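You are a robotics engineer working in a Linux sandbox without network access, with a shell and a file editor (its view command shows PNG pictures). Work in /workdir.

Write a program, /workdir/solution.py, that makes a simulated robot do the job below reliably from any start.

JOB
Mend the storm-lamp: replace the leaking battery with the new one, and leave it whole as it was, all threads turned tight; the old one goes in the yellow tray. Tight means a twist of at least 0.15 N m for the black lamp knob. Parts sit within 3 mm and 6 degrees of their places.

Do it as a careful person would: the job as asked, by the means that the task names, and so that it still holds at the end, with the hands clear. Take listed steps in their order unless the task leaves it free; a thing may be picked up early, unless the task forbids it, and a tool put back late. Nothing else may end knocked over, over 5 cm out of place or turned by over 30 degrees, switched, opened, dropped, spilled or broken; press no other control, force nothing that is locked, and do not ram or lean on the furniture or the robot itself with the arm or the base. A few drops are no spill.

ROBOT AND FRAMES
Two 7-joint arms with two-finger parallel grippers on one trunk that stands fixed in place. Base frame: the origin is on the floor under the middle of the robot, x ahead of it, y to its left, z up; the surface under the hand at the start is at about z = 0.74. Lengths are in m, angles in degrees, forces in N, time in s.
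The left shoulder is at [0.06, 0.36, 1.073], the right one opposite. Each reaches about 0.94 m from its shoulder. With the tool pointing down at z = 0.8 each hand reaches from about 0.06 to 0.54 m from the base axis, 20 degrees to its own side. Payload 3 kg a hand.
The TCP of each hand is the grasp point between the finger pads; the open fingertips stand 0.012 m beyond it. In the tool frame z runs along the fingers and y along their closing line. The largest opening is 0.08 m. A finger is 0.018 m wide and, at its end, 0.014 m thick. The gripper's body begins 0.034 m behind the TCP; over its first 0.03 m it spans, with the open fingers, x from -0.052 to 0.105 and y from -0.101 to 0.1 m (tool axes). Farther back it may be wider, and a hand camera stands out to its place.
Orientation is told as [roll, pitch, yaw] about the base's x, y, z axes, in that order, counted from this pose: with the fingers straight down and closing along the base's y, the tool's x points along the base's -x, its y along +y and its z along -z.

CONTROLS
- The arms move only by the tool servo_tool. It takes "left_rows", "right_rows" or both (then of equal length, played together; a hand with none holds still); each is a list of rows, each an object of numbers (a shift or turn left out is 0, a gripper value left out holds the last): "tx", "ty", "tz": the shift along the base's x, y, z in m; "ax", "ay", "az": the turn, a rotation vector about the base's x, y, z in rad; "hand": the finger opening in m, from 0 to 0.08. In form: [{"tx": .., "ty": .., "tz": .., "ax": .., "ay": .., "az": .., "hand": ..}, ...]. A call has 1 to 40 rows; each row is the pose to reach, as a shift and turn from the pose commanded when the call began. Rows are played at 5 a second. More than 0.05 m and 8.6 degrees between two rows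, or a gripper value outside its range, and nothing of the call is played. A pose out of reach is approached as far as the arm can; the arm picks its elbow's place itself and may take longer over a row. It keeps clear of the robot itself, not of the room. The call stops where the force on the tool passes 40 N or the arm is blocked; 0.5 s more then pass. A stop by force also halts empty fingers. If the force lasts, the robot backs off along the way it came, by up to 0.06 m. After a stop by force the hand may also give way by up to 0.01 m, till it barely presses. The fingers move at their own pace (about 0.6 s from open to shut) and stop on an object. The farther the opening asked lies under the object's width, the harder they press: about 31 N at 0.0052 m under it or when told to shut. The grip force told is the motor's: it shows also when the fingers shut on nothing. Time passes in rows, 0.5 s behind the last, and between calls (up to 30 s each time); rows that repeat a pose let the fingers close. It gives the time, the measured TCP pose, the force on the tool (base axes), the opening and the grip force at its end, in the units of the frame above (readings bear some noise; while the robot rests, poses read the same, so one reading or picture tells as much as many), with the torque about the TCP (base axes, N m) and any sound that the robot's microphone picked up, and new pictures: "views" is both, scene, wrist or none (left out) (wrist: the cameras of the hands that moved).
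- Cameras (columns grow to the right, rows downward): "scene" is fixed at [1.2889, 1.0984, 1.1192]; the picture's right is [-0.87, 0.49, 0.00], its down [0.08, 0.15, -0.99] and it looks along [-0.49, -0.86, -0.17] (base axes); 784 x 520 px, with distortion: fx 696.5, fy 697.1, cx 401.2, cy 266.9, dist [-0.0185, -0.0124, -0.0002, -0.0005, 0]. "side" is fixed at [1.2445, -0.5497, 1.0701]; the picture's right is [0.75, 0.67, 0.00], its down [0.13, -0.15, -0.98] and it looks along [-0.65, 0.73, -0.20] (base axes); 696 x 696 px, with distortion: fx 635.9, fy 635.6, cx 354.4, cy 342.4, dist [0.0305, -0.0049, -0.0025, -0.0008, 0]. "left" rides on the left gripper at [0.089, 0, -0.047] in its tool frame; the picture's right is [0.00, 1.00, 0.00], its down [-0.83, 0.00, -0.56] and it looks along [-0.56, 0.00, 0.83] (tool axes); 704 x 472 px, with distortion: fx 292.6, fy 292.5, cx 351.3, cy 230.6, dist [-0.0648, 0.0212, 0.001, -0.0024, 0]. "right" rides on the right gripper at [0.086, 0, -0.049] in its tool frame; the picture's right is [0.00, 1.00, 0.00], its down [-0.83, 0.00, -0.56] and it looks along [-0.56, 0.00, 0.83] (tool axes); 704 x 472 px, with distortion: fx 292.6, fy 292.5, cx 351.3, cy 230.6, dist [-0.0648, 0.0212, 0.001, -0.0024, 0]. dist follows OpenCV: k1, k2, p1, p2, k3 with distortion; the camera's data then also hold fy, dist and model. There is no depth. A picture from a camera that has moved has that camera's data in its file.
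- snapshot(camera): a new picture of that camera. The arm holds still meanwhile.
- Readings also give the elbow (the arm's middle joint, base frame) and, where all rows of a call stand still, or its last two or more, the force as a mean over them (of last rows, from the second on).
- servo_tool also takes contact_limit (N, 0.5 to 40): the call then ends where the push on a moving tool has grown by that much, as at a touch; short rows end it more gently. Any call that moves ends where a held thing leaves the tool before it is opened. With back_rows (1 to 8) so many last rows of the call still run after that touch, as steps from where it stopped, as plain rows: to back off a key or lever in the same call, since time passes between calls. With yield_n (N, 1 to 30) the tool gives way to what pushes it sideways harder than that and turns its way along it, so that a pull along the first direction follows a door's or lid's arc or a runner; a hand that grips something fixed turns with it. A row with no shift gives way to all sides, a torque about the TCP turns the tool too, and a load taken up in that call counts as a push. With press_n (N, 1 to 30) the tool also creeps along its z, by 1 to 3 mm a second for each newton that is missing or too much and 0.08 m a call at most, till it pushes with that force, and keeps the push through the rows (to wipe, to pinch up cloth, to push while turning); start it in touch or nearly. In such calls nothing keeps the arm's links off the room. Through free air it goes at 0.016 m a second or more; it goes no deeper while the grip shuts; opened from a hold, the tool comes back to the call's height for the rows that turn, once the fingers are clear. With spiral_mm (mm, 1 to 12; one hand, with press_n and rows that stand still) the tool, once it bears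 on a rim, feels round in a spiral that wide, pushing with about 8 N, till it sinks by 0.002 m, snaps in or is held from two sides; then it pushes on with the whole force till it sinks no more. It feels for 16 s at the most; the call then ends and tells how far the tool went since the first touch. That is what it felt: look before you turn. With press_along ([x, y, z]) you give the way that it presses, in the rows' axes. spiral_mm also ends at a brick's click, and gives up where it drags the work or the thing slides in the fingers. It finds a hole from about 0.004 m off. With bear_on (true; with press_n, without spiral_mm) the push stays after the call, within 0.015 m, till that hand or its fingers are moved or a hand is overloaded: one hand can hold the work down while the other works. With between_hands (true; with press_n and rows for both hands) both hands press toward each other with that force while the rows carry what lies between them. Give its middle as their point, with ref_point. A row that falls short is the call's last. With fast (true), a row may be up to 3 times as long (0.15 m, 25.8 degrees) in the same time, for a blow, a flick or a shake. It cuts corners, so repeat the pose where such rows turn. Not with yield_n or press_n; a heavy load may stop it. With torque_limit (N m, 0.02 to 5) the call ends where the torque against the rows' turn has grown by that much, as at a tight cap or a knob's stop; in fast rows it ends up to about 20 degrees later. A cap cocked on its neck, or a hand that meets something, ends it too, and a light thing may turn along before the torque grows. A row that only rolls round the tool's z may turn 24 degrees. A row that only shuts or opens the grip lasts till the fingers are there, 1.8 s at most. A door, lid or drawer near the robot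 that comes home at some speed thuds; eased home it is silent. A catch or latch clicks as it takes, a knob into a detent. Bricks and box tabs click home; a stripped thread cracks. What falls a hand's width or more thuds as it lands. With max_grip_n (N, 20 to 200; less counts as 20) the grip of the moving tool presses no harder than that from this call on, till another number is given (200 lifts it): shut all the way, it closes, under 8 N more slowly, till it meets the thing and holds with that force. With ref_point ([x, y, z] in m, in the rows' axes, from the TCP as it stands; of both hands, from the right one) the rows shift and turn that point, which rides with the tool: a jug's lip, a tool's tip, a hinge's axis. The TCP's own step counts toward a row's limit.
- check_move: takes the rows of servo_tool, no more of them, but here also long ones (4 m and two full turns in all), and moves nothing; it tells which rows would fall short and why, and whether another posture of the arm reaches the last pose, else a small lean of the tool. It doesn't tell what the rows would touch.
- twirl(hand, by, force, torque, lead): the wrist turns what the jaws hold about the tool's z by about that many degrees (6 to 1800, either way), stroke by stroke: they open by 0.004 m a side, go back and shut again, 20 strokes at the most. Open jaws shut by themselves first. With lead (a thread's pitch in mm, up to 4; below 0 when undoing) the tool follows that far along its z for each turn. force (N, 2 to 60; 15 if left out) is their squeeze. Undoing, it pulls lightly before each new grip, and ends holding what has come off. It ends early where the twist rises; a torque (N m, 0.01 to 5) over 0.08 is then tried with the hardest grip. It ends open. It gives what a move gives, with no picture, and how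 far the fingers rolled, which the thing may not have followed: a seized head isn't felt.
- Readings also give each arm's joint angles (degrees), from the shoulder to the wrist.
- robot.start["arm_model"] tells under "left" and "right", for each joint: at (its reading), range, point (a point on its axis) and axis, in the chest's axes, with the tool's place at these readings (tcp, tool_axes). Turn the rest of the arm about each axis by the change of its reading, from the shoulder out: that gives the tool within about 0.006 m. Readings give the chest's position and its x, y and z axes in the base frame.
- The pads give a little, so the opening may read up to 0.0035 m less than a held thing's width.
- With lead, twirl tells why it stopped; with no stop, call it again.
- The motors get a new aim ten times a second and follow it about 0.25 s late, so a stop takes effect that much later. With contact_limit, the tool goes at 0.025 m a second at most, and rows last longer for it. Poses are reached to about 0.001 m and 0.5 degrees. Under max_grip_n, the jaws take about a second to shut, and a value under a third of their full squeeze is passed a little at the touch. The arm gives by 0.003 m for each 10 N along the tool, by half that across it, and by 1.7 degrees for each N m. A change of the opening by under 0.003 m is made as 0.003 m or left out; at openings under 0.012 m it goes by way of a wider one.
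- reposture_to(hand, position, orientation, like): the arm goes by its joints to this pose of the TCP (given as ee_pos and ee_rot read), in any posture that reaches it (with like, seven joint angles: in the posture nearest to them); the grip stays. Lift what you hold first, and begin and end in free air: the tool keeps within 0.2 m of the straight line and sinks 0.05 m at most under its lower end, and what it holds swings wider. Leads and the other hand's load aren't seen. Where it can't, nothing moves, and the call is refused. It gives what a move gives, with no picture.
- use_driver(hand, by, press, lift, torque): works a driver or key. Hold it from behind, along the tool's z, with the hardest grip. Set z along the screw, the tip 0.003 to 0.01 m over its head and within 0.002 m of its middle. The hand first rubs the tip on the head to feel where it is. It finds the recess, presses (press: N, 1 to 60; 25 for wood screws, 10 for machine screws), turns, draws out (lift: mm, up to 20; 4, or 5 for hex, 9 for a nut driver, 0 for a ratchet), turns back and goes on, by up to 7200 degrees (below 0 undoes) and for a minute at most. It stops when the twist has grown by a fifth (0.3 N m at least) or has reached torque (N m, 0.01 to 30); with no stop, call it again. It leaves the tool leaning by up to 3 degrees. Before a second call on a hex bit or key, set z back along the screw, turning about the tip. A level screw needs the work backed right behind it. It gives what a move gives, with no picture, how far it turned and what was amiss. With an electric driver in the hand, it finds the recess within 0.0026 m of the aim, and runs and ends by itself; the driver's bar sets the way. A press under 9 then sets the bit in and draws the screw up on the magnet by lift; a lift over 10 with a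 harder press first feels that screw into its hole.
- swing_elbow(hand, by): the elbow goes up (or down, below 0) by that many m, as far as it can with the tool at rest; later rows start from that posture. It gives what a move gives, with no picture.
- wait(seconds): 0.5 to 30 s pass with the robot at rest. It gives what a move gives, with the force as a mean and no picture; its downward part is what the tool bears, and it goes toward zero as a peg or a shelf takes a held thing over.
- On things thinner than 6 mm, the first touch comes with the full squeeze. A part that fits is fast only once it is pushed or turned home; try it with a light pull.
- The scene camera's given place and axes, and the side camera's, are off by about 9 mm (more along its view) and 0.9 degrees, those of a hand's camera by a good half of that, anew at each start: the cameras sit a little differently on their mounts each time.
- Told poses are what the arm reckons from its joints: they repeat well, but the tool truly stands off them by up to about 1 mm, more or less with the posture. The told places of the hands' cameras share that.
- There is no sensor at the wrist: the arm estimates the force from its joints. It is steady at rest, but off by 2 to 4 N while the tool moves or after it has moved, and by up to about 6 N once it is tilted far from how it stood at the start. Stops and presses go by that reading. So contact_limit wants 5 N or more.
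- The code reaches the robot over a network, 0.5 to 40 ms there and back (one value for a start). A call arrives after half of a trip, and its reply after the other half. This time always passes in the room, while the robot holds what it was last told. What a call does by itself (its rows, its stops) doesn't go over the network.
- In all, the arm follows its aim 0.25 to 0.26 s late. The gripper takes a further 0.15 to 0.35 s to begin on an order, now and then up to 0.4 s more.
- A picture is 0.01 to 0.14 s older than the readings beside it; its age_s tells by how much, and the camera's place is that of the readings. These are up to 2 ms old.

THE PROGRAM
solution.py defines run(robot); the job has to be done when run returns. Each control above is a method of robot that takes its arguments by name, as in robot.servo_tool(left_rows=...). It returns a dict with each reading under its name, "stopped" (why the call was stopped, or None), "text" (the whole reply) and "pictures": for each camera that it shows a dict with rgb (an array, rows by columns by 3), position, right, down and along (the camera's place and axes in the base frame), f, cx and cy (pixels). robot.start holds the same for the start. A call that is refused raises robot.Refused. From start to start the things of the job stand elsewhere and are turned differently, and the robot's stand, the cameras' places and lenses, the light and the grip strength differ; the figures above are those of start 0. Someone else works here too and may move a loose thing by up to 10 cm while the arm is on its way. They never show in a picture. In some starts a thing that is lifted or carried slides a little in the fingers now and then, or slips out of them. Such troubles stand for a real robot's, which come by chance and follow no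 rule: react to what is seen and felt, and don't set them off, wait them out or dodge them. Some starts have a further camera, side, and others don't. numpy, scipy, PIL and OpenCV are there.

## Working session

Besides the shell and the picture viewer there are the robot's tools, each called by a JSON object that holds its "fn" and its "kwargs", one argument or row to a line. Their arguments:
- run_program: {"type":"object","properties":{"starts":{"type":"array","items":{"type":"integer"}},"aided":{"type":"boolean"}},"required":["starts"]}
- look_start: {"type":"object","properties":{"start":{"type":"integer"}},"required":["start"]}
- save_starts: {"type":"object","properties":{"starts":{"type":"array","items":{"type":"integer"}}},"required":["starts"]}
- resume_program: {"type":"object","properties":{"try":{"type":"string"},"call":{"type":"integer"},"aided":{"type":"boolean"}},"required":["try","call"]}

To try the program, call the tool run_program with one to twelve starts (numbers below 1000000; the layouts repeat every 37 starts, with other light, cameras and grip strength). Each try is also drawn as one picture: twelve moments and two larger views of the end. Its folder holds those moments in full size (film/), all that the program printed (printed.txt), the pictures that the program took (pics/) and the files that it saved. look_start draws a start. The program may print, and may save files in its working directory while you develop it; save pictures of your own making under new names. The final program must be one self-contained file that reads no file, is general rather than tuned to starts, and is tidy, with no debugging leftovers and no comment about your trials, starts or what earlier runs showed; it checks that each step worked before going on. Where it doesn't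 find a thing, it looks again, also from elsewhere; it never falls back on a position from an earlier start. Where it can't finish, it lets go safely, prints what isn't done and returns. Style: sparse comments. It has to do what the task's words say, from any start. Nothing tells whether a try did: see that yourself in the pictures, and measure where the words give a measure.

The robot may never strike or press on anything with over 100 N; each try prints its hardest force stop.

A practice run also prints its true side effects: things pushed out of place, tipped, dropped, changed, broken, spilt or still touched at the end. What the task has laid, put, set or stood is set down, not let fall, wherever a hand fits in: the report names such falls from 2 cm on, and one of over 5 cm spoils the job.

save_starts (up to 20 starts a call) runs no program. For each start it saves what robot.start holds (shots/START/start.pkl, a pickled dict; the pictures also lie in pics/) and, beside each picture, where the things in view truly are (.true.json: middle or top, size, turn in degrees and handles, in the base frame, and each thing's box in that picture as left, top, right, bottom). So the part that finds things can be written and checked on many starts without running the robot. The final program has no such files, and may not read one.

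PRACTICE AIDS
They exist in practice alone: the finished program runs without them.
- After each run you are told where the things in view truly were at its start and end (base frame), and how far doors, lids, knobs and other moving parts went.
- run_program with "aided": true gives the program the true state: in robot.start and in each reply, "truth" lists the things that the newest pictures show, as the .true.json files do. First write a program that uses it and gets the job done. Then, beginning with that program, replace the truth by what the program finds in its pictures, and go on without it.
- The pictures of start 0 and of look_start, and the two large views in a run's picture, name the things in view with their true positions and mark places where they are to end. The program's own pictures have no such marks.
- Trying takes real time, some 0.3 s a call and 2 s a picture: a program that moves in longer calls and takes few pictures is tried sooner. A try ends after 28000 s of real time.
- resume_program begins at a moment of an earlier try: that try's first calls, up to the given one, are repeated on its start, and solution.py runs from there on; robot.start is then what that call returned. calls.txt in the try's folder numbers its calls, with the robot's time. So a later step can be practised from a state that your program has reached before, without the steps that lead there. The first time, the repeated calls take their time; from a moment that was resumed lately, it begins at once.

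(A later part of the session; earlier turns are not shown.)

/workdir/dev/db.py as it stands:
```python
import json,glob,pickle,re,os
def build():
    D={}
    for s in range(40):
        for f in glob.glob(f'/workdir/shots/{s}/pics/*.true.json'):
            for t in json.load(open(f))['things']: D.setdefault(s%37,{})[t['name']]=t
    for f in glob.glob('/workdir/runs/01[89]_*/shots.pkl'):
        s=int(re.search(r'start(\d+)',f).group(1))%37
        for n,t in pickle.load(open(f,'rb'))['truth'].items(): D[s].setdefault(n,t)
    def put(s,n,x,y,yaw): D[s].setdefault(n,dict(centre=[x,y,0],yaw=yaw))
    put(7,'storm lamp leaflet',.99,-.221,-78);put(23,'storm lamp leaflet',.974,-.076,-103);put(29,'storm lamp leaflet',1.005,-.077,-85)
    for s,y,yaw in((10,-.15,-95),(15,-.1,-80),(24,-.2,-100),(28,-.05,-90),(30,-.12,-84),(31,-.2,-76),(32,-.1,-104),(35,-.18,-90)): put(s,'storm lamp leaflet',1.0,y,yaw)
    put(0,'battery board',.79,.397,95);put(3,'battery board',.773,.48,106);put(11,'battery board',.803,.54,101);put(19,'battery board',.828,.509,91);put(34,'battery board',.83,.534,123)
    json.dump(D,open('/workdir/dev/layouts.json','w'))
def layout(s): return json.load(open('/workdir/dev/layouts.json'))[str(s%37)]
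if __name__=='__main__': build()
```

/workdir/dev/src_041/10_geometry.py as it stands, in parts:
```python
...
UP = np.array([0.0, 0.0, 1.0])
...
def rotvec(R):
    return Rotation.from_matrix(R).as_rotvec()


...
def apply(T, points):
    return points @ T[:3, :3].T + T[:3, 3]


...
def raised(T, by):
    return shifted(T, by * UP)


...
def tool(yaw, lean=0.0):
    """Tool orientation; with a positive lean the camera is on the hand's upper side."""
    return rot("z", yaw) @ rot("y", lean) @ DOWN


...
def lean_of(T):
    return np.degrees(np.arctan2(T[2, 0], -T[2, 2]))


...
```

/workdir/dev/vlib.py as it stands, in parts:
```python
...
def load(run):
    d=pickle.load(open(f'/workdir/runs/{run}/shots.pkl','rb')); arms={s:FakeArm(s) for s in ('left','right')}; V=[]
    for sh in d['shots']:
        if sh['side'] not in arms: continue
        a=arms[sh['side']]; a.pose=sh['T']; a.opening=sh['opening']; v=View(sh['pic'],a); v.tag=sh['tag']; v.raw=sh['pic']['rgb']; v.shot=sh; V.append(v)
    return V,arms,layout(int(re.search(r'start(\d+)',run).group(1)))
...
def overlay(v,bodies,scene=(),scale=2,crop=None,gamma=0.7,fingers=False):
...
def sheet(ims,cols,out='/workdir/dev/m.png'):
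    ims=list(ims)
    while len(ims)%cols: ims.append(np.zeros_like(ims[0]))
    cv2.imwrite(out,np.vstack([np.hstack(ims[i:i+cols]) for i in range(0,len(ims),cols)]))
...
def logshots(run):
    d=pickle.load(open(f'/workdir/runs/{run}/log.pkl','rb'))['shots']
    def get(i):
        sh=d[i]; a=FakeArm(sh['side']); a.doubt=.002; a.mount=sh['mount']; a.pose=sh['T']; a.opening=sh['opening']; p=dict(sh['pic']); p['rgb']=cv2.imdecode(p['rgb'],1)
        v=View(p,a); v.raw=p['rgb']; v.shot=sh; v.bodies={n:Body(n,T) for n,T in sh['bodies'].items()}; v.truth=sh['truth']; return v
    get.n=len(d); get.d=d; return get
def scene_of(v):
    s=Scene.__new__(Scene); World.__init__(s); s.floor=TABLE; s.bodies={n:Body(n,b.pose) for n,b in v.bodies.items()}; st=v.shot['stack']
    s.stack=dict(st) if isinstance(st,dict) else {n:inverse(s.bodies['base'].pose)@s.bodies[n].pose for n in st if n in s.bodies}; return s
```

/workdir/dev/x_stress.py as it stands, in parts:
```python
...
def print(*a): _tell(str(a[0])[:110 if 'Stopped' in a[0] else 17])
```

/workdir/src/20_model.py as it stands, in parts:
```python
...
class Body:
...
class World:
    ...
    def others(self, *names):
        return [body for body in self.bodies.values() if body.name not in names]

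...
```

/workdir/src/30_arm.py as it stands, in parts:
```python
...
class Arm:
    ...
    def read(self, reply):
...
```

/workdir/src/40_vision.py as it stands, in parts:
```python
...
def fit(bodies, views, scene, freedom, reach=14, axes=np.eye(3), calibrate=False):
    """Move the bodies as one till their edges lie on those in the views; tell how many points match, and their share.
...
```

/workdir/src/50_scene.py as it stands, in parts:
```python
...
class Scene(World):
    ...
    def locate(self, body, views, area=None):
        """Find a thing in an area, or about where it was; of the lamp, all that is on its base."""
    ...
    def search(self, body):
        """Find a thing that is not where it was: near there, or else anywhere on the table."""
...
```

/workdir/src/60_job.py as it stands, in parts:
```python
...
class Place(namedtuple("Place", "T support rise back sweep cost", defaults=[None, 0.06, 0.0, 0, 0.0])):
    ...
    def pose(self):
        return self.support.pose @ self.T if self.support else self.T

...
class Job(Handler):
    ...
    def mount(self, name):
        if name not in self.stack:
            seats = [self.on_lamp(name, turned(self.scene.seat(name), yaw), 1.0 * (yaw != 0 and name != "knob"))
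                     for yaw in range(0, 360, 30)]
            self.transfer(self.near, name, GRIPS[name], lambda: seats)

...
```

```bash
cd /workdir && sed -n '/== taking the knob off/,/== taking the hood off/p' runs/042_start202/log.txt | cut -c1-200; echo; sed -n '/== putting the knob back/,/== tightening/p' runs/042_start204/log.txt | cut -c1-200; grep -l "heard" runs/042*/log.txt; grep -h "heard\|REFUSED\|LEANT" runs/042*/log.txt | cut -c1-170
```

```text
[34 53s] == taking the knob off
[34 53s] plan left knob lean 0/0 sweep 270 0.4 None cpu 1
[37 70s] #9 track<seize  moved 1.4 knob ? (189, 0.65)
[40 73s] #10 confirm True moved 0.6 knob ? [(166, 0.52)]
[42 76s] grasp True 0.0277 0.028
[48 90s] lift 1.31 None None
[56 103s] lift 1.75 None None
[64 117s] #13 knob_lift<wind_back NOT FOUND moved 0.0 knob ? (124, 0.35)
[64 117s] TROUBLE taking the knob off : the lamp is not under the hand <  [0.75, 0.11, 0.92]
[66 120s] == taking the knob off
[66 120s] plan left knob lean 0/0 sweep 270 0.43 None cpu 1
[69 123s] #14 track<seize  moved 2.7 knob ? (182, 0.58)
[72 126s] #15 confirm True moved 0.2 knob ? [(172, 0.5)]
[74 129s] grasp True 0.0277 0.028
[80 142s] lift 2.87 None None
[88 156s] lift 4.77 None None
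[96 169s] lift 5.50 None None
[104 182s] lift 5.66 None None
[112 197s] lift 7.26 None None
[120 210s] lift 6.93 None None
[128 223s] lift 6.84 None None
[136 235s] lift 6.85 None None
[143 247s] plan left knob lean 0/0 sweep 0 0.47 (0.06, 'tilt 0') cpu 0
[146 250s] #24 track<seize  moved 1.1 knob ? (239, 0.75)
[149 253s] #25 confirm True moved 0.8 knob ? [(264, 0.75)]
[151 255s] grasp True 0.0264 0.028
[153 257s] lamp_rise 0.7 [(196, 0.82), (195, 0.82)]
[155 258s] #27 hold [-0.3 -0.7 -0.2] [ 0.2 -0.   0. ] knob ? [(46, 0.72), (10, 0.17), (10, 0.15), (10, 0.17), (5, 0.07)]
[158 261s] #28 hold [0.  0.5 0. ] [-0.1  0.3  0. ] knob ? [(45, 0.67), (9, 0.14), (7, 0.11), (7, 0.1), (2, 0.03)]
[162 267s] lowered knob [0.9 0.4 1.6] F [-0.8 -1.5 10.1] at [0.68, 0.3]
[166 273s] #29 track<put  moved 1.6 knob ? (43, 0.69)
[166 273s] == taking the hood off

[375 633s] == putting the knob back
[375 633s] plan left knob lean 0/0 sweep 0 0.09 (0.36, 'tilt 0') cpu 0
[379 642s] #82 track<seize NOT FOUND moved 0.0 knob ? (11, 0.23)
[390 657s] #86 fallen True 4 knob ? False [(106, 0.79)] cpu 8
[390 657s] plan left knob lean 0/0 sweep 0 0.12 (0.36, 'tilt 0') cpu 0
[394 672s] #87 track<seize  moved 0.7 knob ? (45, 0.69)
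[397 676s] #88 confirm True moved 0.3 knob ? [(45, 0.43)]
[399 678s] grasp True 0.0278 0.028
[401 681s] #89 hold [-0.8  0.9  1.7] [-0.2 -0.7  0. ] knob ? [(46, 0.65), (14, 0.22), (7, 0.1), (6, 0.1), (5, 0.06)]
[401 681s] TROUBLE putting the knob back : the left arm can't reach [0.9 0.3 0.9] <  [0.72, 0.29, 0.82]
[403 683s] #90 hold [-0.4 -0.2 -0.1] [ 0.1  0.1 -0. ] knob ? [(46, 0.64), (18, 0.25), (13, 0.21), (6, 0.09), (3, 0.04)]
[406 688s] lowered knob [-1.2 -0.7  1.2] F [ 2.5 -3.1  1.2] at [0.74, 0.2]
[409 693s] #91 track<put  moved 0.2 knob ? (51, 0.78)
[409 693s] == putting the knob back
[409 693s] plan left knob lean 0/0 sweep 0 0.09 (0.36, 'tilt 0') cpu 0
[412 696s] #92 track<seize  moved 0.4 knob ? (48, 0.76)
[415 700s] #93 confirm True moved 0.3 knob ? [(52, 0.5)]
[417 702s] grasp True 0.0276 0.028
[419 705s] #94 hold [-1.1 -0.2  0.8] [-0.1  0.6  0. ] knob ? [(44, 0.61), (10, 0.16), (11, 0.17), (6, 0.09), (1, 0.01)]
[422 708s] #95 hold [0.  0.2 0.4] [-0.  -0.8  0. ] knob ? [(46, 0.67), (20, 0.29), (10, 0.16), (9, 0.13), (6, 0.09)]
[422 708s] #95 track<lower  moved 0.4 base ? (185, 0.71)
[425 712s] glide<feel_way<lower row 7 (left hand): CONTACT [] [0.8573, 0.3005, 0.9384] [0.1, 0.2, 0.9] F [0.7, -2.9, 0.1] Tz -0.07 o 0.0276 
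[426 714s] glide<feel_way<lower row 4 (left hand): CONTACT [] [0.8571, 0.3003, 0.9381] [0.1, 0.2, 0.4] F [1.4, -2.1, -0.9] Tz -0.08 o 0.0276 
[429 716s] #96 hold [ 0.1 -0.1  0.5] [-0.   0.1  0. ] knob ? [(45, 0.65), (18, 0.27), (11, 0.16), (9, 0.13), (5, 0.08)]
[429 716s] #96 track<lower  moved 0.4 base ? (184, 0.7)
[432 720s] glide<feel_way<lower row 7 (left hand): CONTACT [] [0.8572, 0.3004, 0.9384] [0.1, 0.1, 0.4] F [2.8, -2.4, -1.2] Tz 0.07 o 0.0276 
[433 721s] glide<feel_way<lower row 4 (left hand): CONTACT [] [0.8568, 0.3003, 0.9379] [0.1, 0.1, 0.8] F [0.8, -1.9, -1.0] Tz 0.02 o 0.0276 
[436 723s] #97 hold [ 0.   0.2 -0.2] [ 0.  0. -0.] knob ? [(44, 0.64), (20, 0.29), (12, 0.18), (9, 0.13), (6, 0.1)]
[436 723s] #97 track<lower  moved 0.4 base ? (188, 0.72)
[439 727s] glide<feel_way<lower row 7 (left hand): CONTACT [] [0.8566, 0.3001, 0.9373] [0.1, 0.2, 0.9] F [0.3, -2.0, -0.6] Tz -0.08 o 0.0276 
[441 729s] lowered knob [0.4 0.1 1.9] F [-3.2 -3.3  6.6] at [0.856, 0.3]
[445 734s] #98 track<put  moved 0.8 knob ? (257, 0.8)
[445 734s] == tightening the knob
runs/042_start206/log.txt
[335 556s] reposture<travel<lower<put stopped (left hand): the held thing left the tool ['heard: thud', 'stopped (left hand): the held thing left the tool; the commanded 
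[389 647s] REFUSED reposture_to reposture<travel<lower<put it found no way there; nothing moved
[390 648s] REFUSED reposture_to reposture<travel<lower<put it found no way there; nothing moved
[391 649s] REFUSED reposture_to reposture<travel<lower<put it found no way there; nothing moved
[392 650s] REFUSED reposture_to reposture<travel<lower<put it found no way there; nothing moved
[393 651s] REFUSED reposture_to reposture<travel<lower<put it found no way there; nothing moved
[394 652s] REFUSED reposture_to reposture<travel<lower<put it found no way there; nothing moved
[395 653s] REFUSED reposture_to reposture<travel<lower<put it found no way there; nothing moved
[396 654s] REFUSED reposture_to reposture<travel<lower<put it found no way there; nothing moved
[397 655s] REFUSED reposture_to reposture<travel<lower<put it found no way there; nothing moved
[398 656s] REFUSED reposture_to reposture<travel<lower<put it found no way there; nothing moved
[399 658s] REFUSED reposture_to reposture<travel<lower<put it found no way there; nothing moved
```

View /workdir/runs/042_start206/film.png

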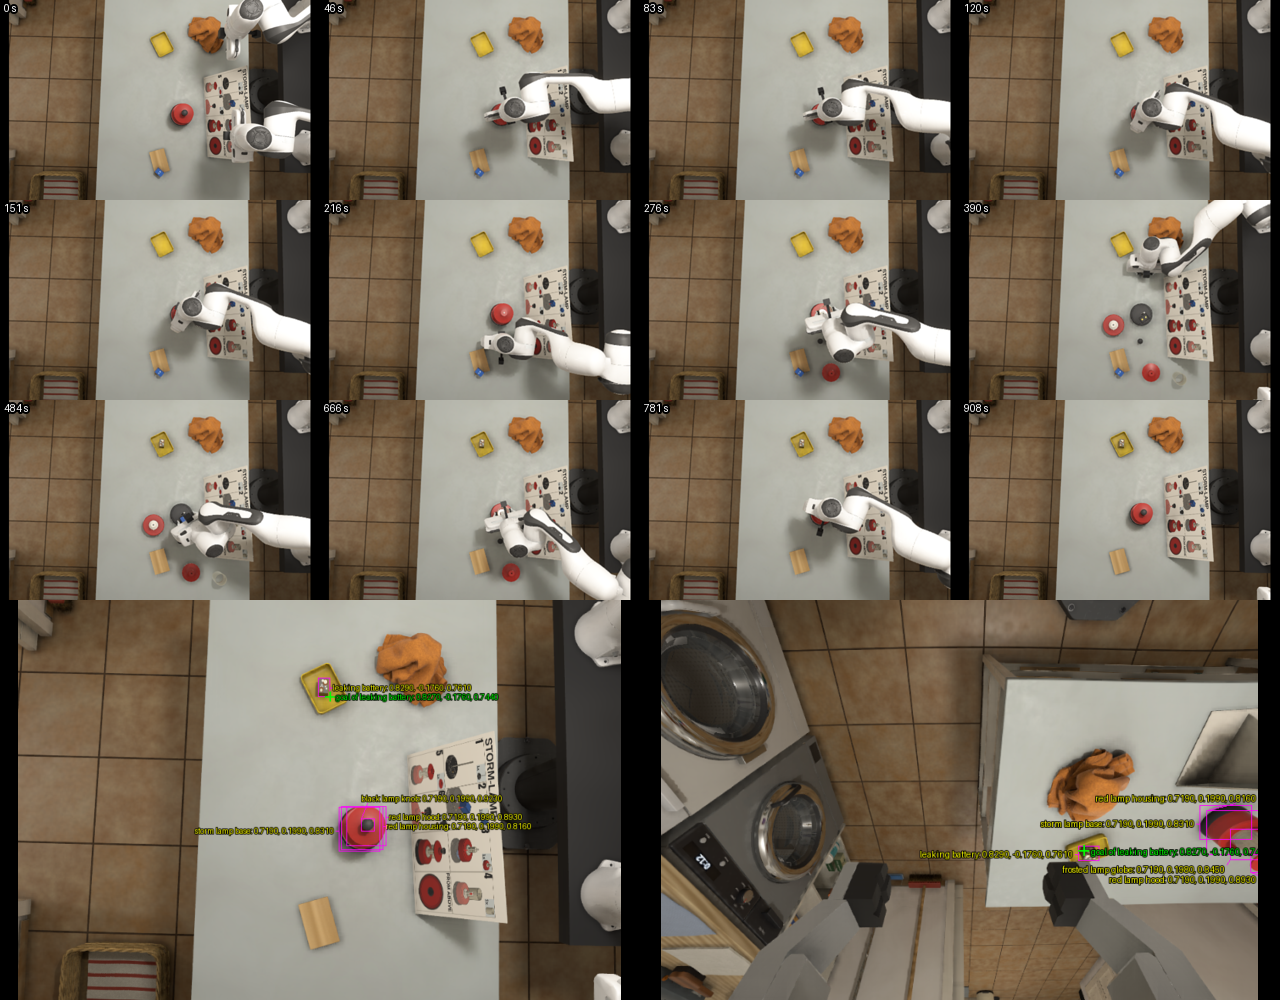

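```bash
cd /workdir && python - <<'E'
import glob,re
for f in sorted(glob.glob('runs/0[34]*/log.txt')):
    L=open(f).read().split('\n')
    for i,l in enumerate(L):
        m=re.search(r'hold \[\s*(\S+)\s+(\S+)\s+(\S+?)\s*\] \[.*?\] (\w+)',l)
        if m and max(abs(float(m[k])) for k in (1,2,3))>4:
            nxt=[x for x in L[i+1:i+8] if 'lowered' in x or 'TROUBLE' in x][:1]
            print(f.split('/')[1],l[:135].replace('  ',' '),'=>',nxt and nxt[0][10:70])
E
cat dev/vlib.py | head -40; cat dev/jb.py
```

```text
034_start62 [250 436s] #43 hold [-4.1 0. -0.9] [-0.1 -0.3 -0. ] old battery [ 9.3 0.3 -0.9] yaw 0 tilt 0.2/0 [(54, 0.71)] =>  lowered old battery [ 0.   0.2 -0.6] F [1.  0.7 1.8] at [0.
036_start39 [139 223s] #27 hold [ 0.3 0.2 -7.2] [ 0.1 0.8 -0. ] hood [1. 0.9 0.6] yaw -108 tilt 0.7/0 [(92, 0.88), (91, 0.88), (91, 0.88), (32,  =>  lowered hood [0.2 0.2 0.1] F [-1.9 -1.3  2.9] at [0.52, 0.4
036_start39 [161 264s] #32 hold [ -0.4  0.7 -16.6] [-0.9 -0.6 0. ] globe [-0.5 1.3 -2.9] yaw -109 tilt 1.2/0 [(100, 0.45), (110, 0.53), (125, 0. =>  lowered globe [-0.6 -0.2 -1.3] F [-1.1 -0.3  1.9] at [0.66,
036_start48 [269 449s] #53 hold [-5.8 -1.4 0.1] [-0.4 6.9 -0.1] old battery [1.6 0.8 0.4] yaw 2 tilt 7.0/0 [(55, 0.7), (17, 0.26), (15, 0.22), (3 =>  lowered old battery [0.8 0.5 2.6] F [ 0.2 -2.4 11.9] at [0.
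036_start62 [162 266s] #32 hold [ 0.3 -0.5 -26.3] [-0.1 -0.6 -0. ] globe [ 0.4 0.4 -1.1] yaw -137 tilt 0.3/0 [(110, 0.49), (108, 0.53), (105, 0. =>  lowered globe [ 0.6 -0.5 -0.7] F [1.1 0.5 2.1] at [0.5, 0.4
037_start38 [127 206s] #22 hold [ 1.  0.6 -13.4] [ 0.1 -0.  0. ] knob [ 0.3 -0.1 0.6] yaw -66 tilt 0.2/0 [(11, 0.17), (9, 0.15), (43, 0.75), ( =>  lowered knob [0.5 0.2 0.6] F [-2.3 -1.8  4.7] at [0.62, 0.3
037_start38 [407 663s] #83 hold [ -0.5 -0.3 -20.7] [-0.2 -0.9 0. ] new battery [ 1.4 0.7 -1.8] yaw 0 tilt 0.9/0 [(37, 0.49), (26, 0.34), (29, 0. => []
037_start38 [410 668s] #84 hold [0. 0.2 4.1] [-0.1 -8.6 -0. ] new battery [-1.3 1.4 1.6] yaw 0 tilt 8.6/1 [(54, 0.82), (36, 0.6), (19, 0.3), (17 => []
037_start43 [247 413s] #50 hold [16.5 0.1 -0.5] [ 0.  0.2 -0. ] old battery [ -4.  -0.2 -21.1] yaw 179 tilt 90.4/0 [(60, 0.66), (38, 0.7), (49,  =>  lowered old battery [-0.1 -0.7 -1. ] F [1.1 1.4 2.3] at [0.
037_start43 [291 491s] #58 hold [ 5.9 -0.1 1.7] [ 0. -8.2 0.1] old battery [-1.2 0.6 -2.8] yaw -42 tilt 82.0/90 [(68, 0.95), (64, 0.93), (47, 0 =>  lowered old battery [-0.1 -0.   0.4] F [1.4 0.  3.6] at [0.
037_start43 [318 538s] #65 hold [-4.7 -0.7 -1.4] [-0.6 0.9 0. ] old battery [-3.1 -0.7 -1.6] yaw 3 tilt 0.9/0 [(64, 0.9), (29, 0.41), (32, 0.47), =>  lowered old battery [-0.6  0.2 -1.4] F [ 0.7 -0.1  2.8] at 
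037_start47 [314 499s] #63 hold [ 1.4 -0.9 -20.4] [ 0.3 1.3 -0. ] old battery [ 1.4 1.3 -0.1] yaw -0 tilt 1.2/0 [(27, 0.29), (39, 0.47), (45, 0 =>  lowered old battery [-0.1 -0.5 -1.3] F [ 0.1 -0.5 -0.4] at 
037_start49 [241 413s] #49 hold [-0.5 -0.1 -5.1] [-0.1 0.6 0. ] hood [0.8 0.1 1.1] yaw -51 tilt 0.7/0 [(75, 0.78), (75, 0.77), (75, 0.77), (35, 0 =>  lowered hood [0.1 0.3 0.7] F [-2.6  0.8  5.8] at [0.62, 0.5
038_start150 [254 428s] #52 hold [ 4.3 0.3 -2.3] [ 0.2 -0.3 -0. ] old battery [-2.1 -0.8 -2.8] yaw -0 tilt 0.4/0 [(64, 0.94), (21, 0.35), (22, 0.35 =>  lowered old battery [-4.4  0.8 -0.9] F [-1.8 -0.4 -0.7] at 
038_start158 [252 399s] #52 hold [ 0.9 -0.4 -8.4] [-0.  0.9 -0. ] old battery [ 0.1 -0.5 2. ] yaw 0 tilt 0.9/0 [(50, 0.47), (62, 0.72), (43, 0.55) =>  lowered old battery [0.6 0.5 1.1] F [0.5 0.1 3.1] at [0.761
039_start62 [247 420s] #49 hold [5.8 1.3 1.7] [-0.1 1.6 0. ] old battery [-1. -0.7 2.1] yaw -0 tilt 1.8/0 [(63, 0.58), (42, 0.41), (35, 0.37),  =>  lowered old battery [ 1.  -1.6  3.3] F [0.7 1.9 3.2] at [0.
039_start62 [252 428s] #50 hold [-5.9 0.6 1.2] [0.2 5.4 0. ] old battery [ 3.9 -1.5 2.5] yaw 0 tilt 6.9/0 [(67, 0.62), (45, 0.44), (35, 0.37), ( =>  lowered old battery [ 1.  -1.6  3.3] F [0.7 1.9 3.2] at [0.
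040_start163 [126 203s] #22 hold [ 0.6 -0.8 -11.3] [ 0.1 -0.3 -0. ] knob [ 0.8 -0.7 1.2] yaw 163 tilt 0.4/1 [(10, 0.17), (40, 0.7), (40, 0.68), ( =>  TROUBLE taking the knob off : the knob slipped out of the f
040_start163 [904 1518s] #197 hold [ -0.4  0.7 -34. ] [ 0.4 -0.1 0. ] housing [-0.3 0.6 0.4] yaw 70 tilt 0.2/0 [(27, 0.26), (27, 0.23), (70, 0.5 => ] lowered housing [-0.1  0.6  0.3] F [0.6 2.7 4.1] at [0.729
040_start165 [373 627s] #85 hold [ 1.  -0.1 -18.5] [ 0.1 -3.9 0. ] old battery [ 0.5 -0.1 0.4] yaw -0 tilt 3.5/0 [(39, 0.56), (61, 0.63), (61, 0 =>  TROUBLE putting the old battery in the tray : the old batte
040_start166 [471 794s] #102 hold [ -1.2  0.5 -18.1] [ 0.1 1.6 -0. ] old battery [-3. -2.8 -0.7] yaw 0 tilt 1.7/0 [(47, 0.56), (34, 0.42), (62, 0 =>  lowered old battery [-1.7 -1.1 -0.5] F [-0.3  0.2 -1.4] at 
040_start166 [636 1053s] #138 hold [ -1.5  2.1 -36.9] [ 5.2 2.4 -0. ] housing [ 1.9 -4.3 0.9] yaw 128 tilt 5.7/0 [(29, 0.28), (29, 0.25), (34, 0. => []
040_start166 [645 1069s] #140 hold [ 0.8 -5.6 0.2] [-3.3 -0.9 0. ] housing [ 2. -4. 1.] yaw 129 tilt 3.4/9 [(68, 0.64), (58, 0.53), (59, 0.55), ( => ] lowered housing [0.7 0.  0.9] F [-1.  -3.4  5.7] at [0.686
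040_start167 [165 267s] #33 hold [ 0.8 -0.2 -6.4] [ 0. -0.1 0. ] hood [ 0.2 -0.9 -0.1] yaw -131 tilt 0.3/0 [(80, 0.83), (82, 0.85), (81, 0.85), (3 =>  lowered hood [1.2 0.1 0.2] F [-0.1 -0.1  0.8] at [0.68, 0.5
040_start168 [124 194s] #22 hold [ -0.1 -0.9 -13.6] [-0.7 0.6 0. ] knob [ 0.9 -0.8 0.5] yaw -41 tilt 0.7/1 [(9, 0.15), (43, 0.76), (43, 0.77), ( =>  lowered knob [ 0.3 -0.7  1.1] F [-0.4  2.2  5.5] at [0.66, 
040_start168 [506 834s] #111 hold [ 5.2 -0.4 2.9] [ 0. -8.7 0.1] new battery [-1.7 -2.3 -2.6] yaw -127 tilt 81.3/90 [(66, 0.94), (66, 0.94), (38, =>  lowered new battery [-4.5 -3.8  0.1] F [ 1.  -0.3  0.1] at 
040_start168 [646 1055s] #145 hold [ -1.7 -0.6 -29.7] [ 0.5 -0.7 -0. ] globe [ 0.7 0.5 -2.3] yaw -133 tilt 1.2/0 [(92, 0.44), (89, 0.44), (90, 0.4 => ] lowered globe [ 0.2 -0.5 -1.1] F [-2.6  1.   0.9] at [0.73
041_start169 [126 207s] #22 hold [ -0.4 -0.1 -11.1] [ 0.  0.5 -0. ] knob [1.8 0.2 1.3] yaw -31 tilt 0.8/2 [(21, 0.31), (41, 0.67), (41, 0.68), (14 =>  lowered knob [ 0.8 -0.5  1.9] F [-0.9 -0.2  9.9] at [0.72, 
041_start169 [424 701s] #89 hold [ 4.1 1. -0.9] [-0.1 0.8 0. ] new battery [ 1. -0.1 -0.1] yaw 3 tilt 0.8/1 [(73, 0.88), (36, 0.42), (43, 0.51) =>  lowered new battery [ 0.5 -0.7 -0.1] F [ 1.3 -2.5  2.6] at 
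041_start170 [125 207s] #22 hold [ 1.  0.8 -13.1] [-0.3 0.1 -0. ] knob [0.9 1.1 0.8] yaw 39 tilt 0.2/0 [(26, 0.32), (17, 0.24), (48, 0.73), (15, =>  lowered knob [1.8 1.4 1.1] F [-1.8 -0.6 10.2] at [0.64, 0.3
041_start171 [380 624s] #76 hold [ 4.4 0.2 -1.3] [-0. -1. -0.] old battery [-2.1 1.8 -0.9] yaw -0 tilt 0.9/0 [(65, 0.92), (33, 0.43), (33, 0.48),  =>  lowered old battery [-3.6  2.8 -0.6] F [-1.  -0.1 -0.6] at 
041_start172 [124 197s] #22 hold [ 0.2  0.3 -14. ] [0.2 0.4 0. ] knob [ 0.7 -0.1 0.3] yaw 157 tilt 0.2/2 [(19, 0.26), (15, 0.24), (41, 0.68), (12 =>  lowered knob [ 2.  -0.2  1.1] F [ 1.5 -1.   8. ] at [0.62, 
041_start172 [459 728s] #99 hold [ 0.6  0.4 -35.8] [ 0.5 -0.2 -0. ] housing [ 0.6 -1.1 -0.2] yaw 73 tilt 0.1/0 [(25, 0.23), (32, 0.29), (40, 0.36) =>  lowered housing [ 0.7 -0.6  0.3] F [ 1.8 -1.4  3.9] at [0.7
041_start173 [122 204s] #22 hold [ -3.1  1.4 -18.4] [0.5 1.9 0. ] knob [ 3. -0.4 -1.8] yaw -42 tilt 2.1/1 [(20, 0.32), (13, 0.21), (25, 0.35), (49 =>  lowered knob [5.3 3.  0.9] F [ 0.1 -1.2  3.2] at [0.7, 0.26
041_start175 [125 202s] #22 hold [ -1.6 -2.1 -16.2] [-0.2 0.4 0. ] knob [-0.3 -0.9 0.4] yaw 28 tilt 0.8/1 [(8, 0.15), (8, 0.14), (40, 0.66), (39 =>  lowered knob [0.8 1.7 1. ] F [-0.6 -0.4  6.6] at [0.74, 0.2
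041_start175 [358 623s] #75 hold [ 4.6 0.6 -2.9] [ 0.2 -0.4 -0. ] old battery [-1.1 -0.8 -3. ] yaw -180 tilt 0.7/0 [(61, 0.91), (21, 0.29), (13, 0. =>  lowered old battery [-3.4 -3.  -0.7] F [-1.9 -1.5  1.7] at 
041_start176 [440 740s] #93 hold [ -1.9  1.3 -27.6] [-2.5 -1.3 0. ] globe [ 0.2 -3.1 -0.6] yaw 49 tilt 2.8/1 [(85, 0.38), (109, 0.51), (98, 0.48), =>  lowered globe [-0.3  0.1 -0. ] F [1.7 0.6 1.8] at [0.714, -
041_start176 [444 745s] #94 hold [-1.3 5. -1.3] [3.6 1.1 0. ] globe [-0.7 -0.6 -1.9] yaw 49 tilt 3.8/4 [(123, 0.56), (120, 0.55), (120, 0.55), (90 =>  lowered globe [-0.3  0.1 -0. ] F [1.7 0.6 1.8] at [0.714, -
042_start204 [235 403s] #49 hold [-8.3 -0.7 -0.5] [ 0.1 8.7 -0. ] old battery ? [(37, 0.54), (15, 0.25), (22, 0.35), (34, 0.53), (24, 0.39)] =>  lowered old battery [-4.5 -1.3  4. ] F [0.3 0.4 0.3] at [0.
042_start204 [239 411s] #50 hold [ 3.2 -1.  4.9] [-0. -1.2 0. ] old battery ? [(60, 0.74), (24, 0.46), (14, 0.27), (33, 0.59), (33, 0.59)] =>  lowered old battery [-4.5 -1.3  4. ] F [0.3 0.4 0.3] at [0.
042_start206 [286 464s] #59 hold [-7.8 -0.2 -1.6] [-0.4 0.4 0. ] new battery ? [(46, 0.82), (27, 0.37), (35, 0.46), (33, 0.33), (24, 0.24)] =>  lowered new battery [ 0.1 -1.   0.2] F [ 0.1 -3.9  2. ] at 
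042_start206 [290 469s] #60 hold [8.4 0.5 1.7] [-0. -0.7 -0. ] new battery ? [(65, 0.88), (41, 0.49), (24, 0.23), (38, 0.37), (34, 0.35)] =>  lowered new battery [ 0.1 -1.   0.2] F [ 0.1 -3.9  2. ] at 
042_start206 [333 551s] #70 hold [ 0.7  2.1 -30.3] [-1.4 0.4 -0. ] globe ? [(100, 0.5), (103, 0.52), (102, 0.49), (128, 0.62), (127, 0.62)] =>  TROUBLE putting the globe back : the globe slipped out of t
042_start207 [366 591s] #76 hold [ 0.4 -0.5 -21.1] [ 0.5 -0.1 0. ] globe ? [(104, 0.48), (92, 0.43), (143, 0.68), (143, 0.68), (143, 0.68)] =>  lowered globe [-0.2 -0.6 -0.4] F [ 0.4  1.5 -1.4] at [0.698
import sys,pickle,glob,re,time,os; sys.path[:0]=['/workdir','/workdir/dev']
src=''.join(open(f).read() for f in sorted(glob.glob('/workdir/src/*.py'))); exec(compile(src,'src','exec'))
from db import layout
np.set_printoptions(precision=2,suppress=True,linewidth=200)
class FakeArm:
    def __init__(s,side): s.side=side; s.mount=np.eye(4); s.doubt=0.006
def load(run):
    d=pickle.load(open(f'/workdir/runs/{run}/shots.pkl','rb')); arms={s:FakeArm(s) for s in ('left','right')}; V=[]
    for sh in d['shots']:
        if sh['side'] not in arms: continue
        a=arms[sh['side']]; a.pose=sh['T']; a.opening=sh['opening']; v=View(sh['pic'],a); v.tag=sh['tag']; v.raw=sh['pic']['rgb']; v.shot=sh; V.append(v)
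    return V,arms,layout(int(re.search(r'start(\d+)',run).group(1)))
def lamp(T,names=('housing','globe','hood','knob')): return [Body('base',T)]+[Body(n,T@SEATS[n]) for n in names]
def overlay(v,bodies,scene=(),scale=2,crop=None,gamma=0.7,fingers=False):
    im=(255*(v.raw[...,::-1]/255.)**gamma).astype(np.uint8); im=cv2.resize(im,None,fx=scale,fy=scale,interpolation=cv2.INTER_CUBIC); allp=[]
    if fingers:
        u,w=np.meshgrid(np.arange(0,704,4.),np.arange(0,472,4.)); n=cv2.undistortPoints(np.stack([u,w],-1).reshape(-1,1,2),np.array([[v.focal[0],0,v.centre[0]],[0,v.focal[1],v.centre[1]],[0,0,1]]),np.array(v.lens))[:,0]
        P=apply(v.camera,np.column_stack([n,np.ones(len(n))])*0.3); h=~v.clear(P,[])
        for a,b in zip(u.ravel()[h],w.ravel()[h]): cv2.circle(im,(int(a*scale),int(b*scale)),1,(255,200,0),-1)
    for b in bodies:
        f=v.edges(b,[o for o in list(bodies)+list(scene) if o is not b],2)
        if not f: continue
        uv=v.project(f[0])[0]; m=(f[4]*np.exp(-0.5*(f[3]/0.8)**2)).sum(1); allp.append(uv)
        for p,k in zip(uv,m): cv2.circle(im,tuple(int(x) for x in ((p+0.5)*scale-0.5)*16),int(16*max(1,scale/2.5)),(0,255,0) if k>0.3 else (255,0,255),-1,cv2.LINE_AA,4)
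    if crop:
        if allp:
            p=np.vstack(allp); c=(p.min(0)+p.max(0))/2*scale; h=max(np.ptp(p,axis=0).max()*scale/2*1.2,40)
        else: c=np.array([352,236])*scale; h=236*scale
        M=np.array([[crop/2/h,0,crop/2-c[0]*crop/2/h],[0,crop/2/h,crop/2-c[1]*crop/2/h]]); im=cv2.warpAffine(im,M,(crop,crop))
    return im
def sheet(ims,cols,out='/workdir/dev/m.png'):
    ims=list(ims)
    while len(ims)%cols: ims.append(np.zeros_like(ims[0]))
    cv2.imwrite(out,np.vstack([np.hstack(ims[i:i+cols]) for i in range(0,len(ims),cols)]))
RUNS=sorted(os.path.basename(os.path.dirname(f)) for f in glob.glob('/workdir/runs/01[89]_*/shots.pkl'))
NAMES={'storm lamp base':'base','red lamp housing':'housing','frosted lamp globe':'globe','red lamp hood':'hood','black lamp knob':'knob','leaking battery':'old battery','new battery':'new battery','yellow tray':'tray','storm lamp leaflet':'leaflet','battery board':'board'}
def old7(names,arm=None):
    arm=arm or FakeArm('right'); V=[]
    for n in names:
        d=pickle.load(open(f'/workdir/dev/all/{n}.pkl','rb')); st=d['state']
from vlib import *
import fake,zlib
def job_at(run,shot,n):
    g=logshots(run); sh=g.d[shot]; st=pickle.load(open(f'/workdir/runs/{run}/log.pkl','rb'))['states']; d=pickle.loads(st[max(st)][2])
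    R=fake.Fake(n); job=Job(R); R.job=job; sc=job.scene; vars(sc).update(d['scene']); job.reserved=d['reserved']
    job.things.update({k:Body(k,T) for k,T in sh['bodies'].items()}); job.stack.clear(); job.stack.update(sh['stack']); job.near=sc.closest('base'); return job
if __name__=='__main__':
  for run,shot,name,n in (('037_start44',166,'housing',44),('037_start47',71,'new battery',47),('037_start44',131,'new battery',44)):
    job=job_at(run,shot,n); b=job.things[name]; print(run,name,b.pose[:3,3],tilt(b.pose),{k:v.xy for k,v in job.things.items()}); t0=time.time()
    grips=righting_grips(b); here=job.place_of(name)
    for arm in job.scene.arms:
        print(arm.side,len(grips),sorted([(round(float(g.cost+job.effort(arm,name,here,g)),2),round(lean_of(b.pose@g.pose)),g.width,round(1000*((b.pose@g.pose)[2,3]-TABLE))) for g in grips])[:6])
        job.scene.arm=arm
        try: g,h,t=job.plan(arm,name,grips,job.parking(name)); print('  plan',lean_of(g.pose),t.pose[:3,3],tilt(t.pose),time.time()-t0)
        except Trouble as e: print('  ',e,time.time()-t0)
```

```bash
cd /workdir && sed -n 40,100p dev/vlib.py; ls dev/*.py | tr '\n' ' '; ls runs/*/log.pkl | wc -l
```

```text
        d=pickle.load(open(f'/workdir/dev/all/{n}.pkl','rb')); st=d['state']
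        arm.pose=pose(st['right_ee_pos'],Rotation.from_euler('xyz',st['right_ee_rot'],degrees=True).as_matrix()@DOWN); arm.opening=st['right_opening']
        v=View(d['pic'],arm); v.raw=d['pic']['rgb']; v.tag=n; v.truth={NAMES[t['name']]:t for t in d['truth'] if t['name'] in NAMES}; V.append(v)
    return V,arm
def true_body(n,t): return Body(n,upright(t['centre'][0],t['centre'][1],t['yaw'],t['foot_top_z'][0]))
def logshots(run):
    d=pickle.load(open(f'/workdir/runs/{run}/log.pkl','rb'))['shots']
    def get(i):
        sh=d[i]; a=FakeArm(sh['side']); a.doubt=.002; a.mount=sh['mount']; a.pose=sh['T']; a.opening=sh['opening']; p=dict(sh['pic']); p['rgb']=cv2.imdecode(p['rgb'],1)
        v=View(p,a); v.raw=p['rgb']; v.shot=sh; v.bodies={n:Body(n,T) for n,T in sh['bodies'].items()}; v.truth=sh['truth']; return v
    get.n=len(d); get.d=d; return get
def scene_of(v):
    s=Scene.__new__(Scene); World.__init__(s); s.floor=TABLE; s.bodies={n:Body(n,b.pose) for n,b in v.bodies.items()}; st=v.shot['stack']
    s.stack=dict(st) if isinstance(st,dict) else {n:inverse(s.bodies['base'].pose)@s.bodies[n].pose for n in st if n in s.bodies}; return s
dev/armov.py dev/ba.py dev/cams.py dev/cu.py dev/d1.py dev/db.py dev/drops.py dev/e.py dev/e1.py dev/e10.py dev/e11.py dev/e12.py dev/e13.py dev/e14.py dev/e15.py dev/e16.py dev/e17.py dev/e2.py dev/e3.py dev/e36.py dev/e37.py dev/e38.py dev/e39.py dev/e4.py dev/e40.py dev/e41.py dev/e42.py dev/e43.py dev/e44.py dev/e45.py dev/e46.py dev/e5.py dev/e6.py dev/e7.py dev/e8.py dev/e9.py dev/ed.py dev/f1.py dev/fake.py dev/fl.py dev/fl2.py dev/h_log.py dev/h_survey.py dev/jb.py dev/k1.py dev/k2.py dev/k3.py dev/k4.py dev/kin.py dev/leaf.py dev/lf2.py dev/mk_states.py dev/mont.py dev/p2.py dev/p_state.py dev/pm.py dev/r62.py dev/rec.py dev/res.py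 dev/sm.py dev/summ.py dev/t1.py dev/tr1.py dev/tr2.py dev/tr3.py dev/tx.py dev/v1.py dev/v2.py dev/v3.py dev/v4.py dev/v5.py dev/v6.py dev/v7.py dev/vlib.py dev/x_drop.py dev/x_stress.py dev/xlib.py 86
```

```bash
cd /workdir/dev && cat > hold_eval.py <<'E'
from vlib import *
def variants(sc,v,body):
    across=v.tool[:3,1]; axes=np.column_stack([np.cross(across,UP),across,UP]); out=[]
    for slide,reach in ((0,14),(0,5),(.007,14),(.014,14),(.021,14),(.028,14)):
        c=Body(body.name,raised(body.pose,-slide)); n,s=fit([c],[v],sc.others(body.name),(0.003,0.0007,0.003,0.7,3,0),reach,axes)
        out.append((s*np.sqrt(n)*(0.85 if slide else 1),s,c.pose))
    return out,axes
res=[]
runs=sorted(os.path.basename(os.path.dirname(f)) for f in glob.glob('/workdir/runs/*/log.pkl') if re.search(r'/0(3[6-9]|4[01])_',f))[int(sys.argv[1])::2]
for run in runs:
    g=logshots(run)
    for i,sh in enumerate(g.d):
        if not sh['held'] or sh['held'] not in sh['truth'] or 'battery' not in sh['held']: continue
        v=g(i); sc=scene_of(v); b=sc.bodies[sh['held']]; t=sh['truth'][sh['held']]
        out,axes=variants(sc,v,b)
        err=lambda T:(apply(T,t['size'][2]/2*UP)-t['centre'])@axes*1000
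        def pick(o):
            _,s,T=max(o,key=lambda f:f[0]); return err(T if s>=.4 else b.pose)
        res.append((run,i,sh['held'],sh['tag'],err(b.pose),pick(out[:1]+out[2:]),pick(out),round(out[0][0],1),round(out[1][0],1),lean_of(v.tool)))
pickle.dump(res,open(f'/tmp/hold{sys.argv[1]}.pkl','wb'))
E
(python hold_eval.py 0 &) ; python hold_eval.py 1; sleep 20; python - <<'E'
import pickle,numpy as np
np.set_printoptions(precision=1,suppress=True)
r=pickle.load(open('/tmp/hold0.pkl','rb'))+pickle.load(open('/tmp/hold1.pkl','rb')); print(len(r))
for k,n in ((4,'prior'),(5,'old'),(6,'new')):
    e=np.array([x[k] for x in r]); print(n,np.median(abs(e),0),(abs(e)>3).sum(0),(abs(e)>5).sum(0))
for x in r:
    if max(abs(x[5]).max(),abs(x[6]).max())>3.5: print(*x[:3],x[3][:12],*x[4:9],round(x[9]))
E
```

```text
503
prior [0.8 0.4 0.4] [30  1 20] [2 0 6]
old [0.9 0.4 0.5] [31  1 20] [1 0 2]
new [0.9 0.4 0.5] [28  1 20] [2 0 2]
036_start39 46 old battery lift<transfe [0.2 0.7 0.1] [4.9 0.2 1.3] [0.4 1.2 0.6] 6.6 6.8 -35
038_start153 59 new battery lower<put<tr [ 3.9  1.3 -2.1] [ 4.2  1.5 -2.5] [ 4.2  1.5 -2.4] 7.8 7.8 -15
038_start155 61 new battery lower<put<tr [ 1.2  1.3 -0.7] [ 3.7  1.4 -2. ] [ 3.7  1.4 -2. ] 7.3 7.2 0
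040_start167 104 old battery lift<transfe [0.8 0.1 0.9] [ 3.9  1.  -1.3] [2.9 1.1 0. ] 7.5 8.1 -20
040_start167 105 old battery lower<x_lowe [-0.7  1.1 -4.4] [-0.9  0.3 -3.7] [-0.9  0.3 -3.7] 7.8 7.8 50
040_start167 170 new battery lower<x_lowe [ 2.8  0.3 -1.8] [ 4.   0.1 -1.8] [ 4.   0.1 -1.9] 7.3 7.4 0
041_start169 88 new battery lift<transfe [ 4.7 -0.3  0.3] [4.9 1.7 0.5] [4.9 1.7 0.5] 3.6 1.7 -35
041_start171 120 new battery lower<x_lowe [ 2.2 -0.4 -1.1] [ 4.1 -0.3 -2. ] [ 4.2 -0.4 -2. ] 7.2 7.2 0
041_start175 116 new battery lower<x_lowe [ 1.1  0.8 -0.2] [ 3.7  0.5 -0.8] [ 3.7  0.5 -0.8] 5.5 4.7 0
037_start38 85 new battery lower<x_lowe [-1.3 -0.1  2.4] [-1.7  0.1  3.5] [-1.6  0.1  3.5] 6.0 6.0 25
037_start38 88 new battery lower<x_lowe [-3.2  0.7  3.7] [-2.8  0.7  3.6] [-2.8  0.7  3.6] 5.9 5.9 25
037_start43 50 old battery lift<transfe [ 3.5  0.5 -4.6] [  4.    0.4 -21.1] [  4.    0.4 -21.1] 5.1 4.3 50
037_start43 51 old battery lower<x_lowe [  4.   -0.8 -20.7] [  3.8  -0.8 -20. ] [  3.8  -0.8 -20. ] 6.8 6.8 50
037_start43 59 old battery lower<x_lowe [ 4.5 -0.7  1.1] [ 4.7 -1.   0.8] [ 4.7 -1.   0.8] 7.7 7.8 -23
039_start149 58 new battery lower<put<tr [ 1.3 -0.9 -0.8] [ 4.  -0.2 -1.2] [ 4.  -0.2 -1.2] 7.0 7.1 0
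039_start62 49 old battery lift<transfe [5.3 0.6 0.4] [-1.  -0.7  2.1] [7.3 1.6 1.3] 4.6 4.8 -15
039_start62 50 old battery lower<put<tr [-0.4 -1.   1.3] [ 3.9 -1.5  2.5] [-0.8 -0.5  1.5] 5.1 5.2 -15
040_start162 104 old battery lift<transfe [ 5.  -0.  -4.1] [ 4.2  0.2 -2.8] [ 4.3  0.2 -3.4] 5.1 5.5 -20
040_start162 105 old battery lower<x_lowe [-1.2  0.5 -4.4] [-0.7  0.5 -4.7] [-0.7  0.5 -4.7] 4.8 4.8 50
040_start166 102 old battery lift<transfe [ 3.3  0.3 17.4] [ 4.1 -0.2 -0.7] [ 4.1 -0.2 -0.7] 3.8 1.6 0
040_start166 103 old battery lower<x_lowe [ 3.7 -0.4 -0.4] [ 4.  -0.5 -0.4] [ 4.  -0.5 -0.4] 6.7 6.7 0
040_start168 112 new battery lower<x_lowe [ 4.  -0.   0.9] [ 4.3 -0.4  0.6] [ 4.3 -0.4  0.6] 7.2 7.2 -31
041_start170 68 old battery lift<transfe [ 0.9 -0.2 -4.1] [ 1.7 -0.5 -4.1] [ 1.7 -0.5 -4.1] 3.8 3.8 19
041_start170 75 old battery lift<transfe [ 4.8  0.1 -3.4] [ 4.  -0.1 -2. ] [ 4.  -0.1 -2. ] 5.4 4.7 -16
041_start170 76 old battery lower<x_lowe [ 4.6  0.5 -1.5] [ 5.7  1.  -2.1] [ 5.7  1.  -2.1] 4.7 4.7 -15
```

```bash
cd /workdir/dev && python - <<'E'
from vlib import *
exec(open('hold_eval.py').read().split('res=[]')[0].split('\n',1)[1])
ims=[]
for run,i in (('042_start206',59),('042_start206',60),('042_start204',49),('042_start204',50)):
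    v=logshots(run)(i); sc=scene_of(v); b=sc.bodies[v.shot['held']]
    out,axes=variants(sc,v,b); print(run,i,round(lean_of(v.tool)),[(round(o[0],1),((o[2][:3,3]-b.pose[:3,3])@axes*1000).round(1).tolist()) for o in out[:3]])
    if i in (59,49):
        for o in out[:2]: ims.append(overlay(v,[Body(b.name,o[2])],crop=400))
v=logshots('042_start202')(13); sc=scene_of(v); ims.append(overlay(v,sc.lamp,crop=400)); print(sc.locate(sc.bodies['knob'],[v]))
v=logshots('042_start202')(12); sc=scene_of(v); ims.append(overlay(v,sc.lamp,crop=400)); print(v.arm.mount[:3,3]*1000,np.degrees(rotvec(v.arm.mount[:3,:3])))
sheet(ims,3)
E
```

```text
042_start206 59 -35 [(np.float64(5.6), [7.8, 0.2, -1.6]), (np.float64(4.1), [-0.6, -0.1, -0.1]), (np.float64(1.7), [3.1, 1.0, -6.5])]
042_start206 60 -35 [(np.float64(7.1), [-8.4, -0.5, 1.6]), (np.float64(4.3), [0.1, -0.2, 0.1]), (np.float64(2.7), [-7.8, -0.4, -8.7])]
042_start204 49 15 [(np.float64(3.3), [8.3, 0.7, -0.5]), (np.float64(1.4), [-1.2, 1.2, 0.3]), (np.float64(0.8), [1.7, 0.1, -7.2])]
042_start204 50 15 [(np.float64(5.7), [-3.9, 1.0, 4.4]), (np.float64(3.6), [-1.5, -0.0, 1.1]), (np.float64(1.9), [4.2, 0.0, -7.3])]
False
[-5.19  3.51  3.22] [-0.4   0.09  0.8 ]
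```

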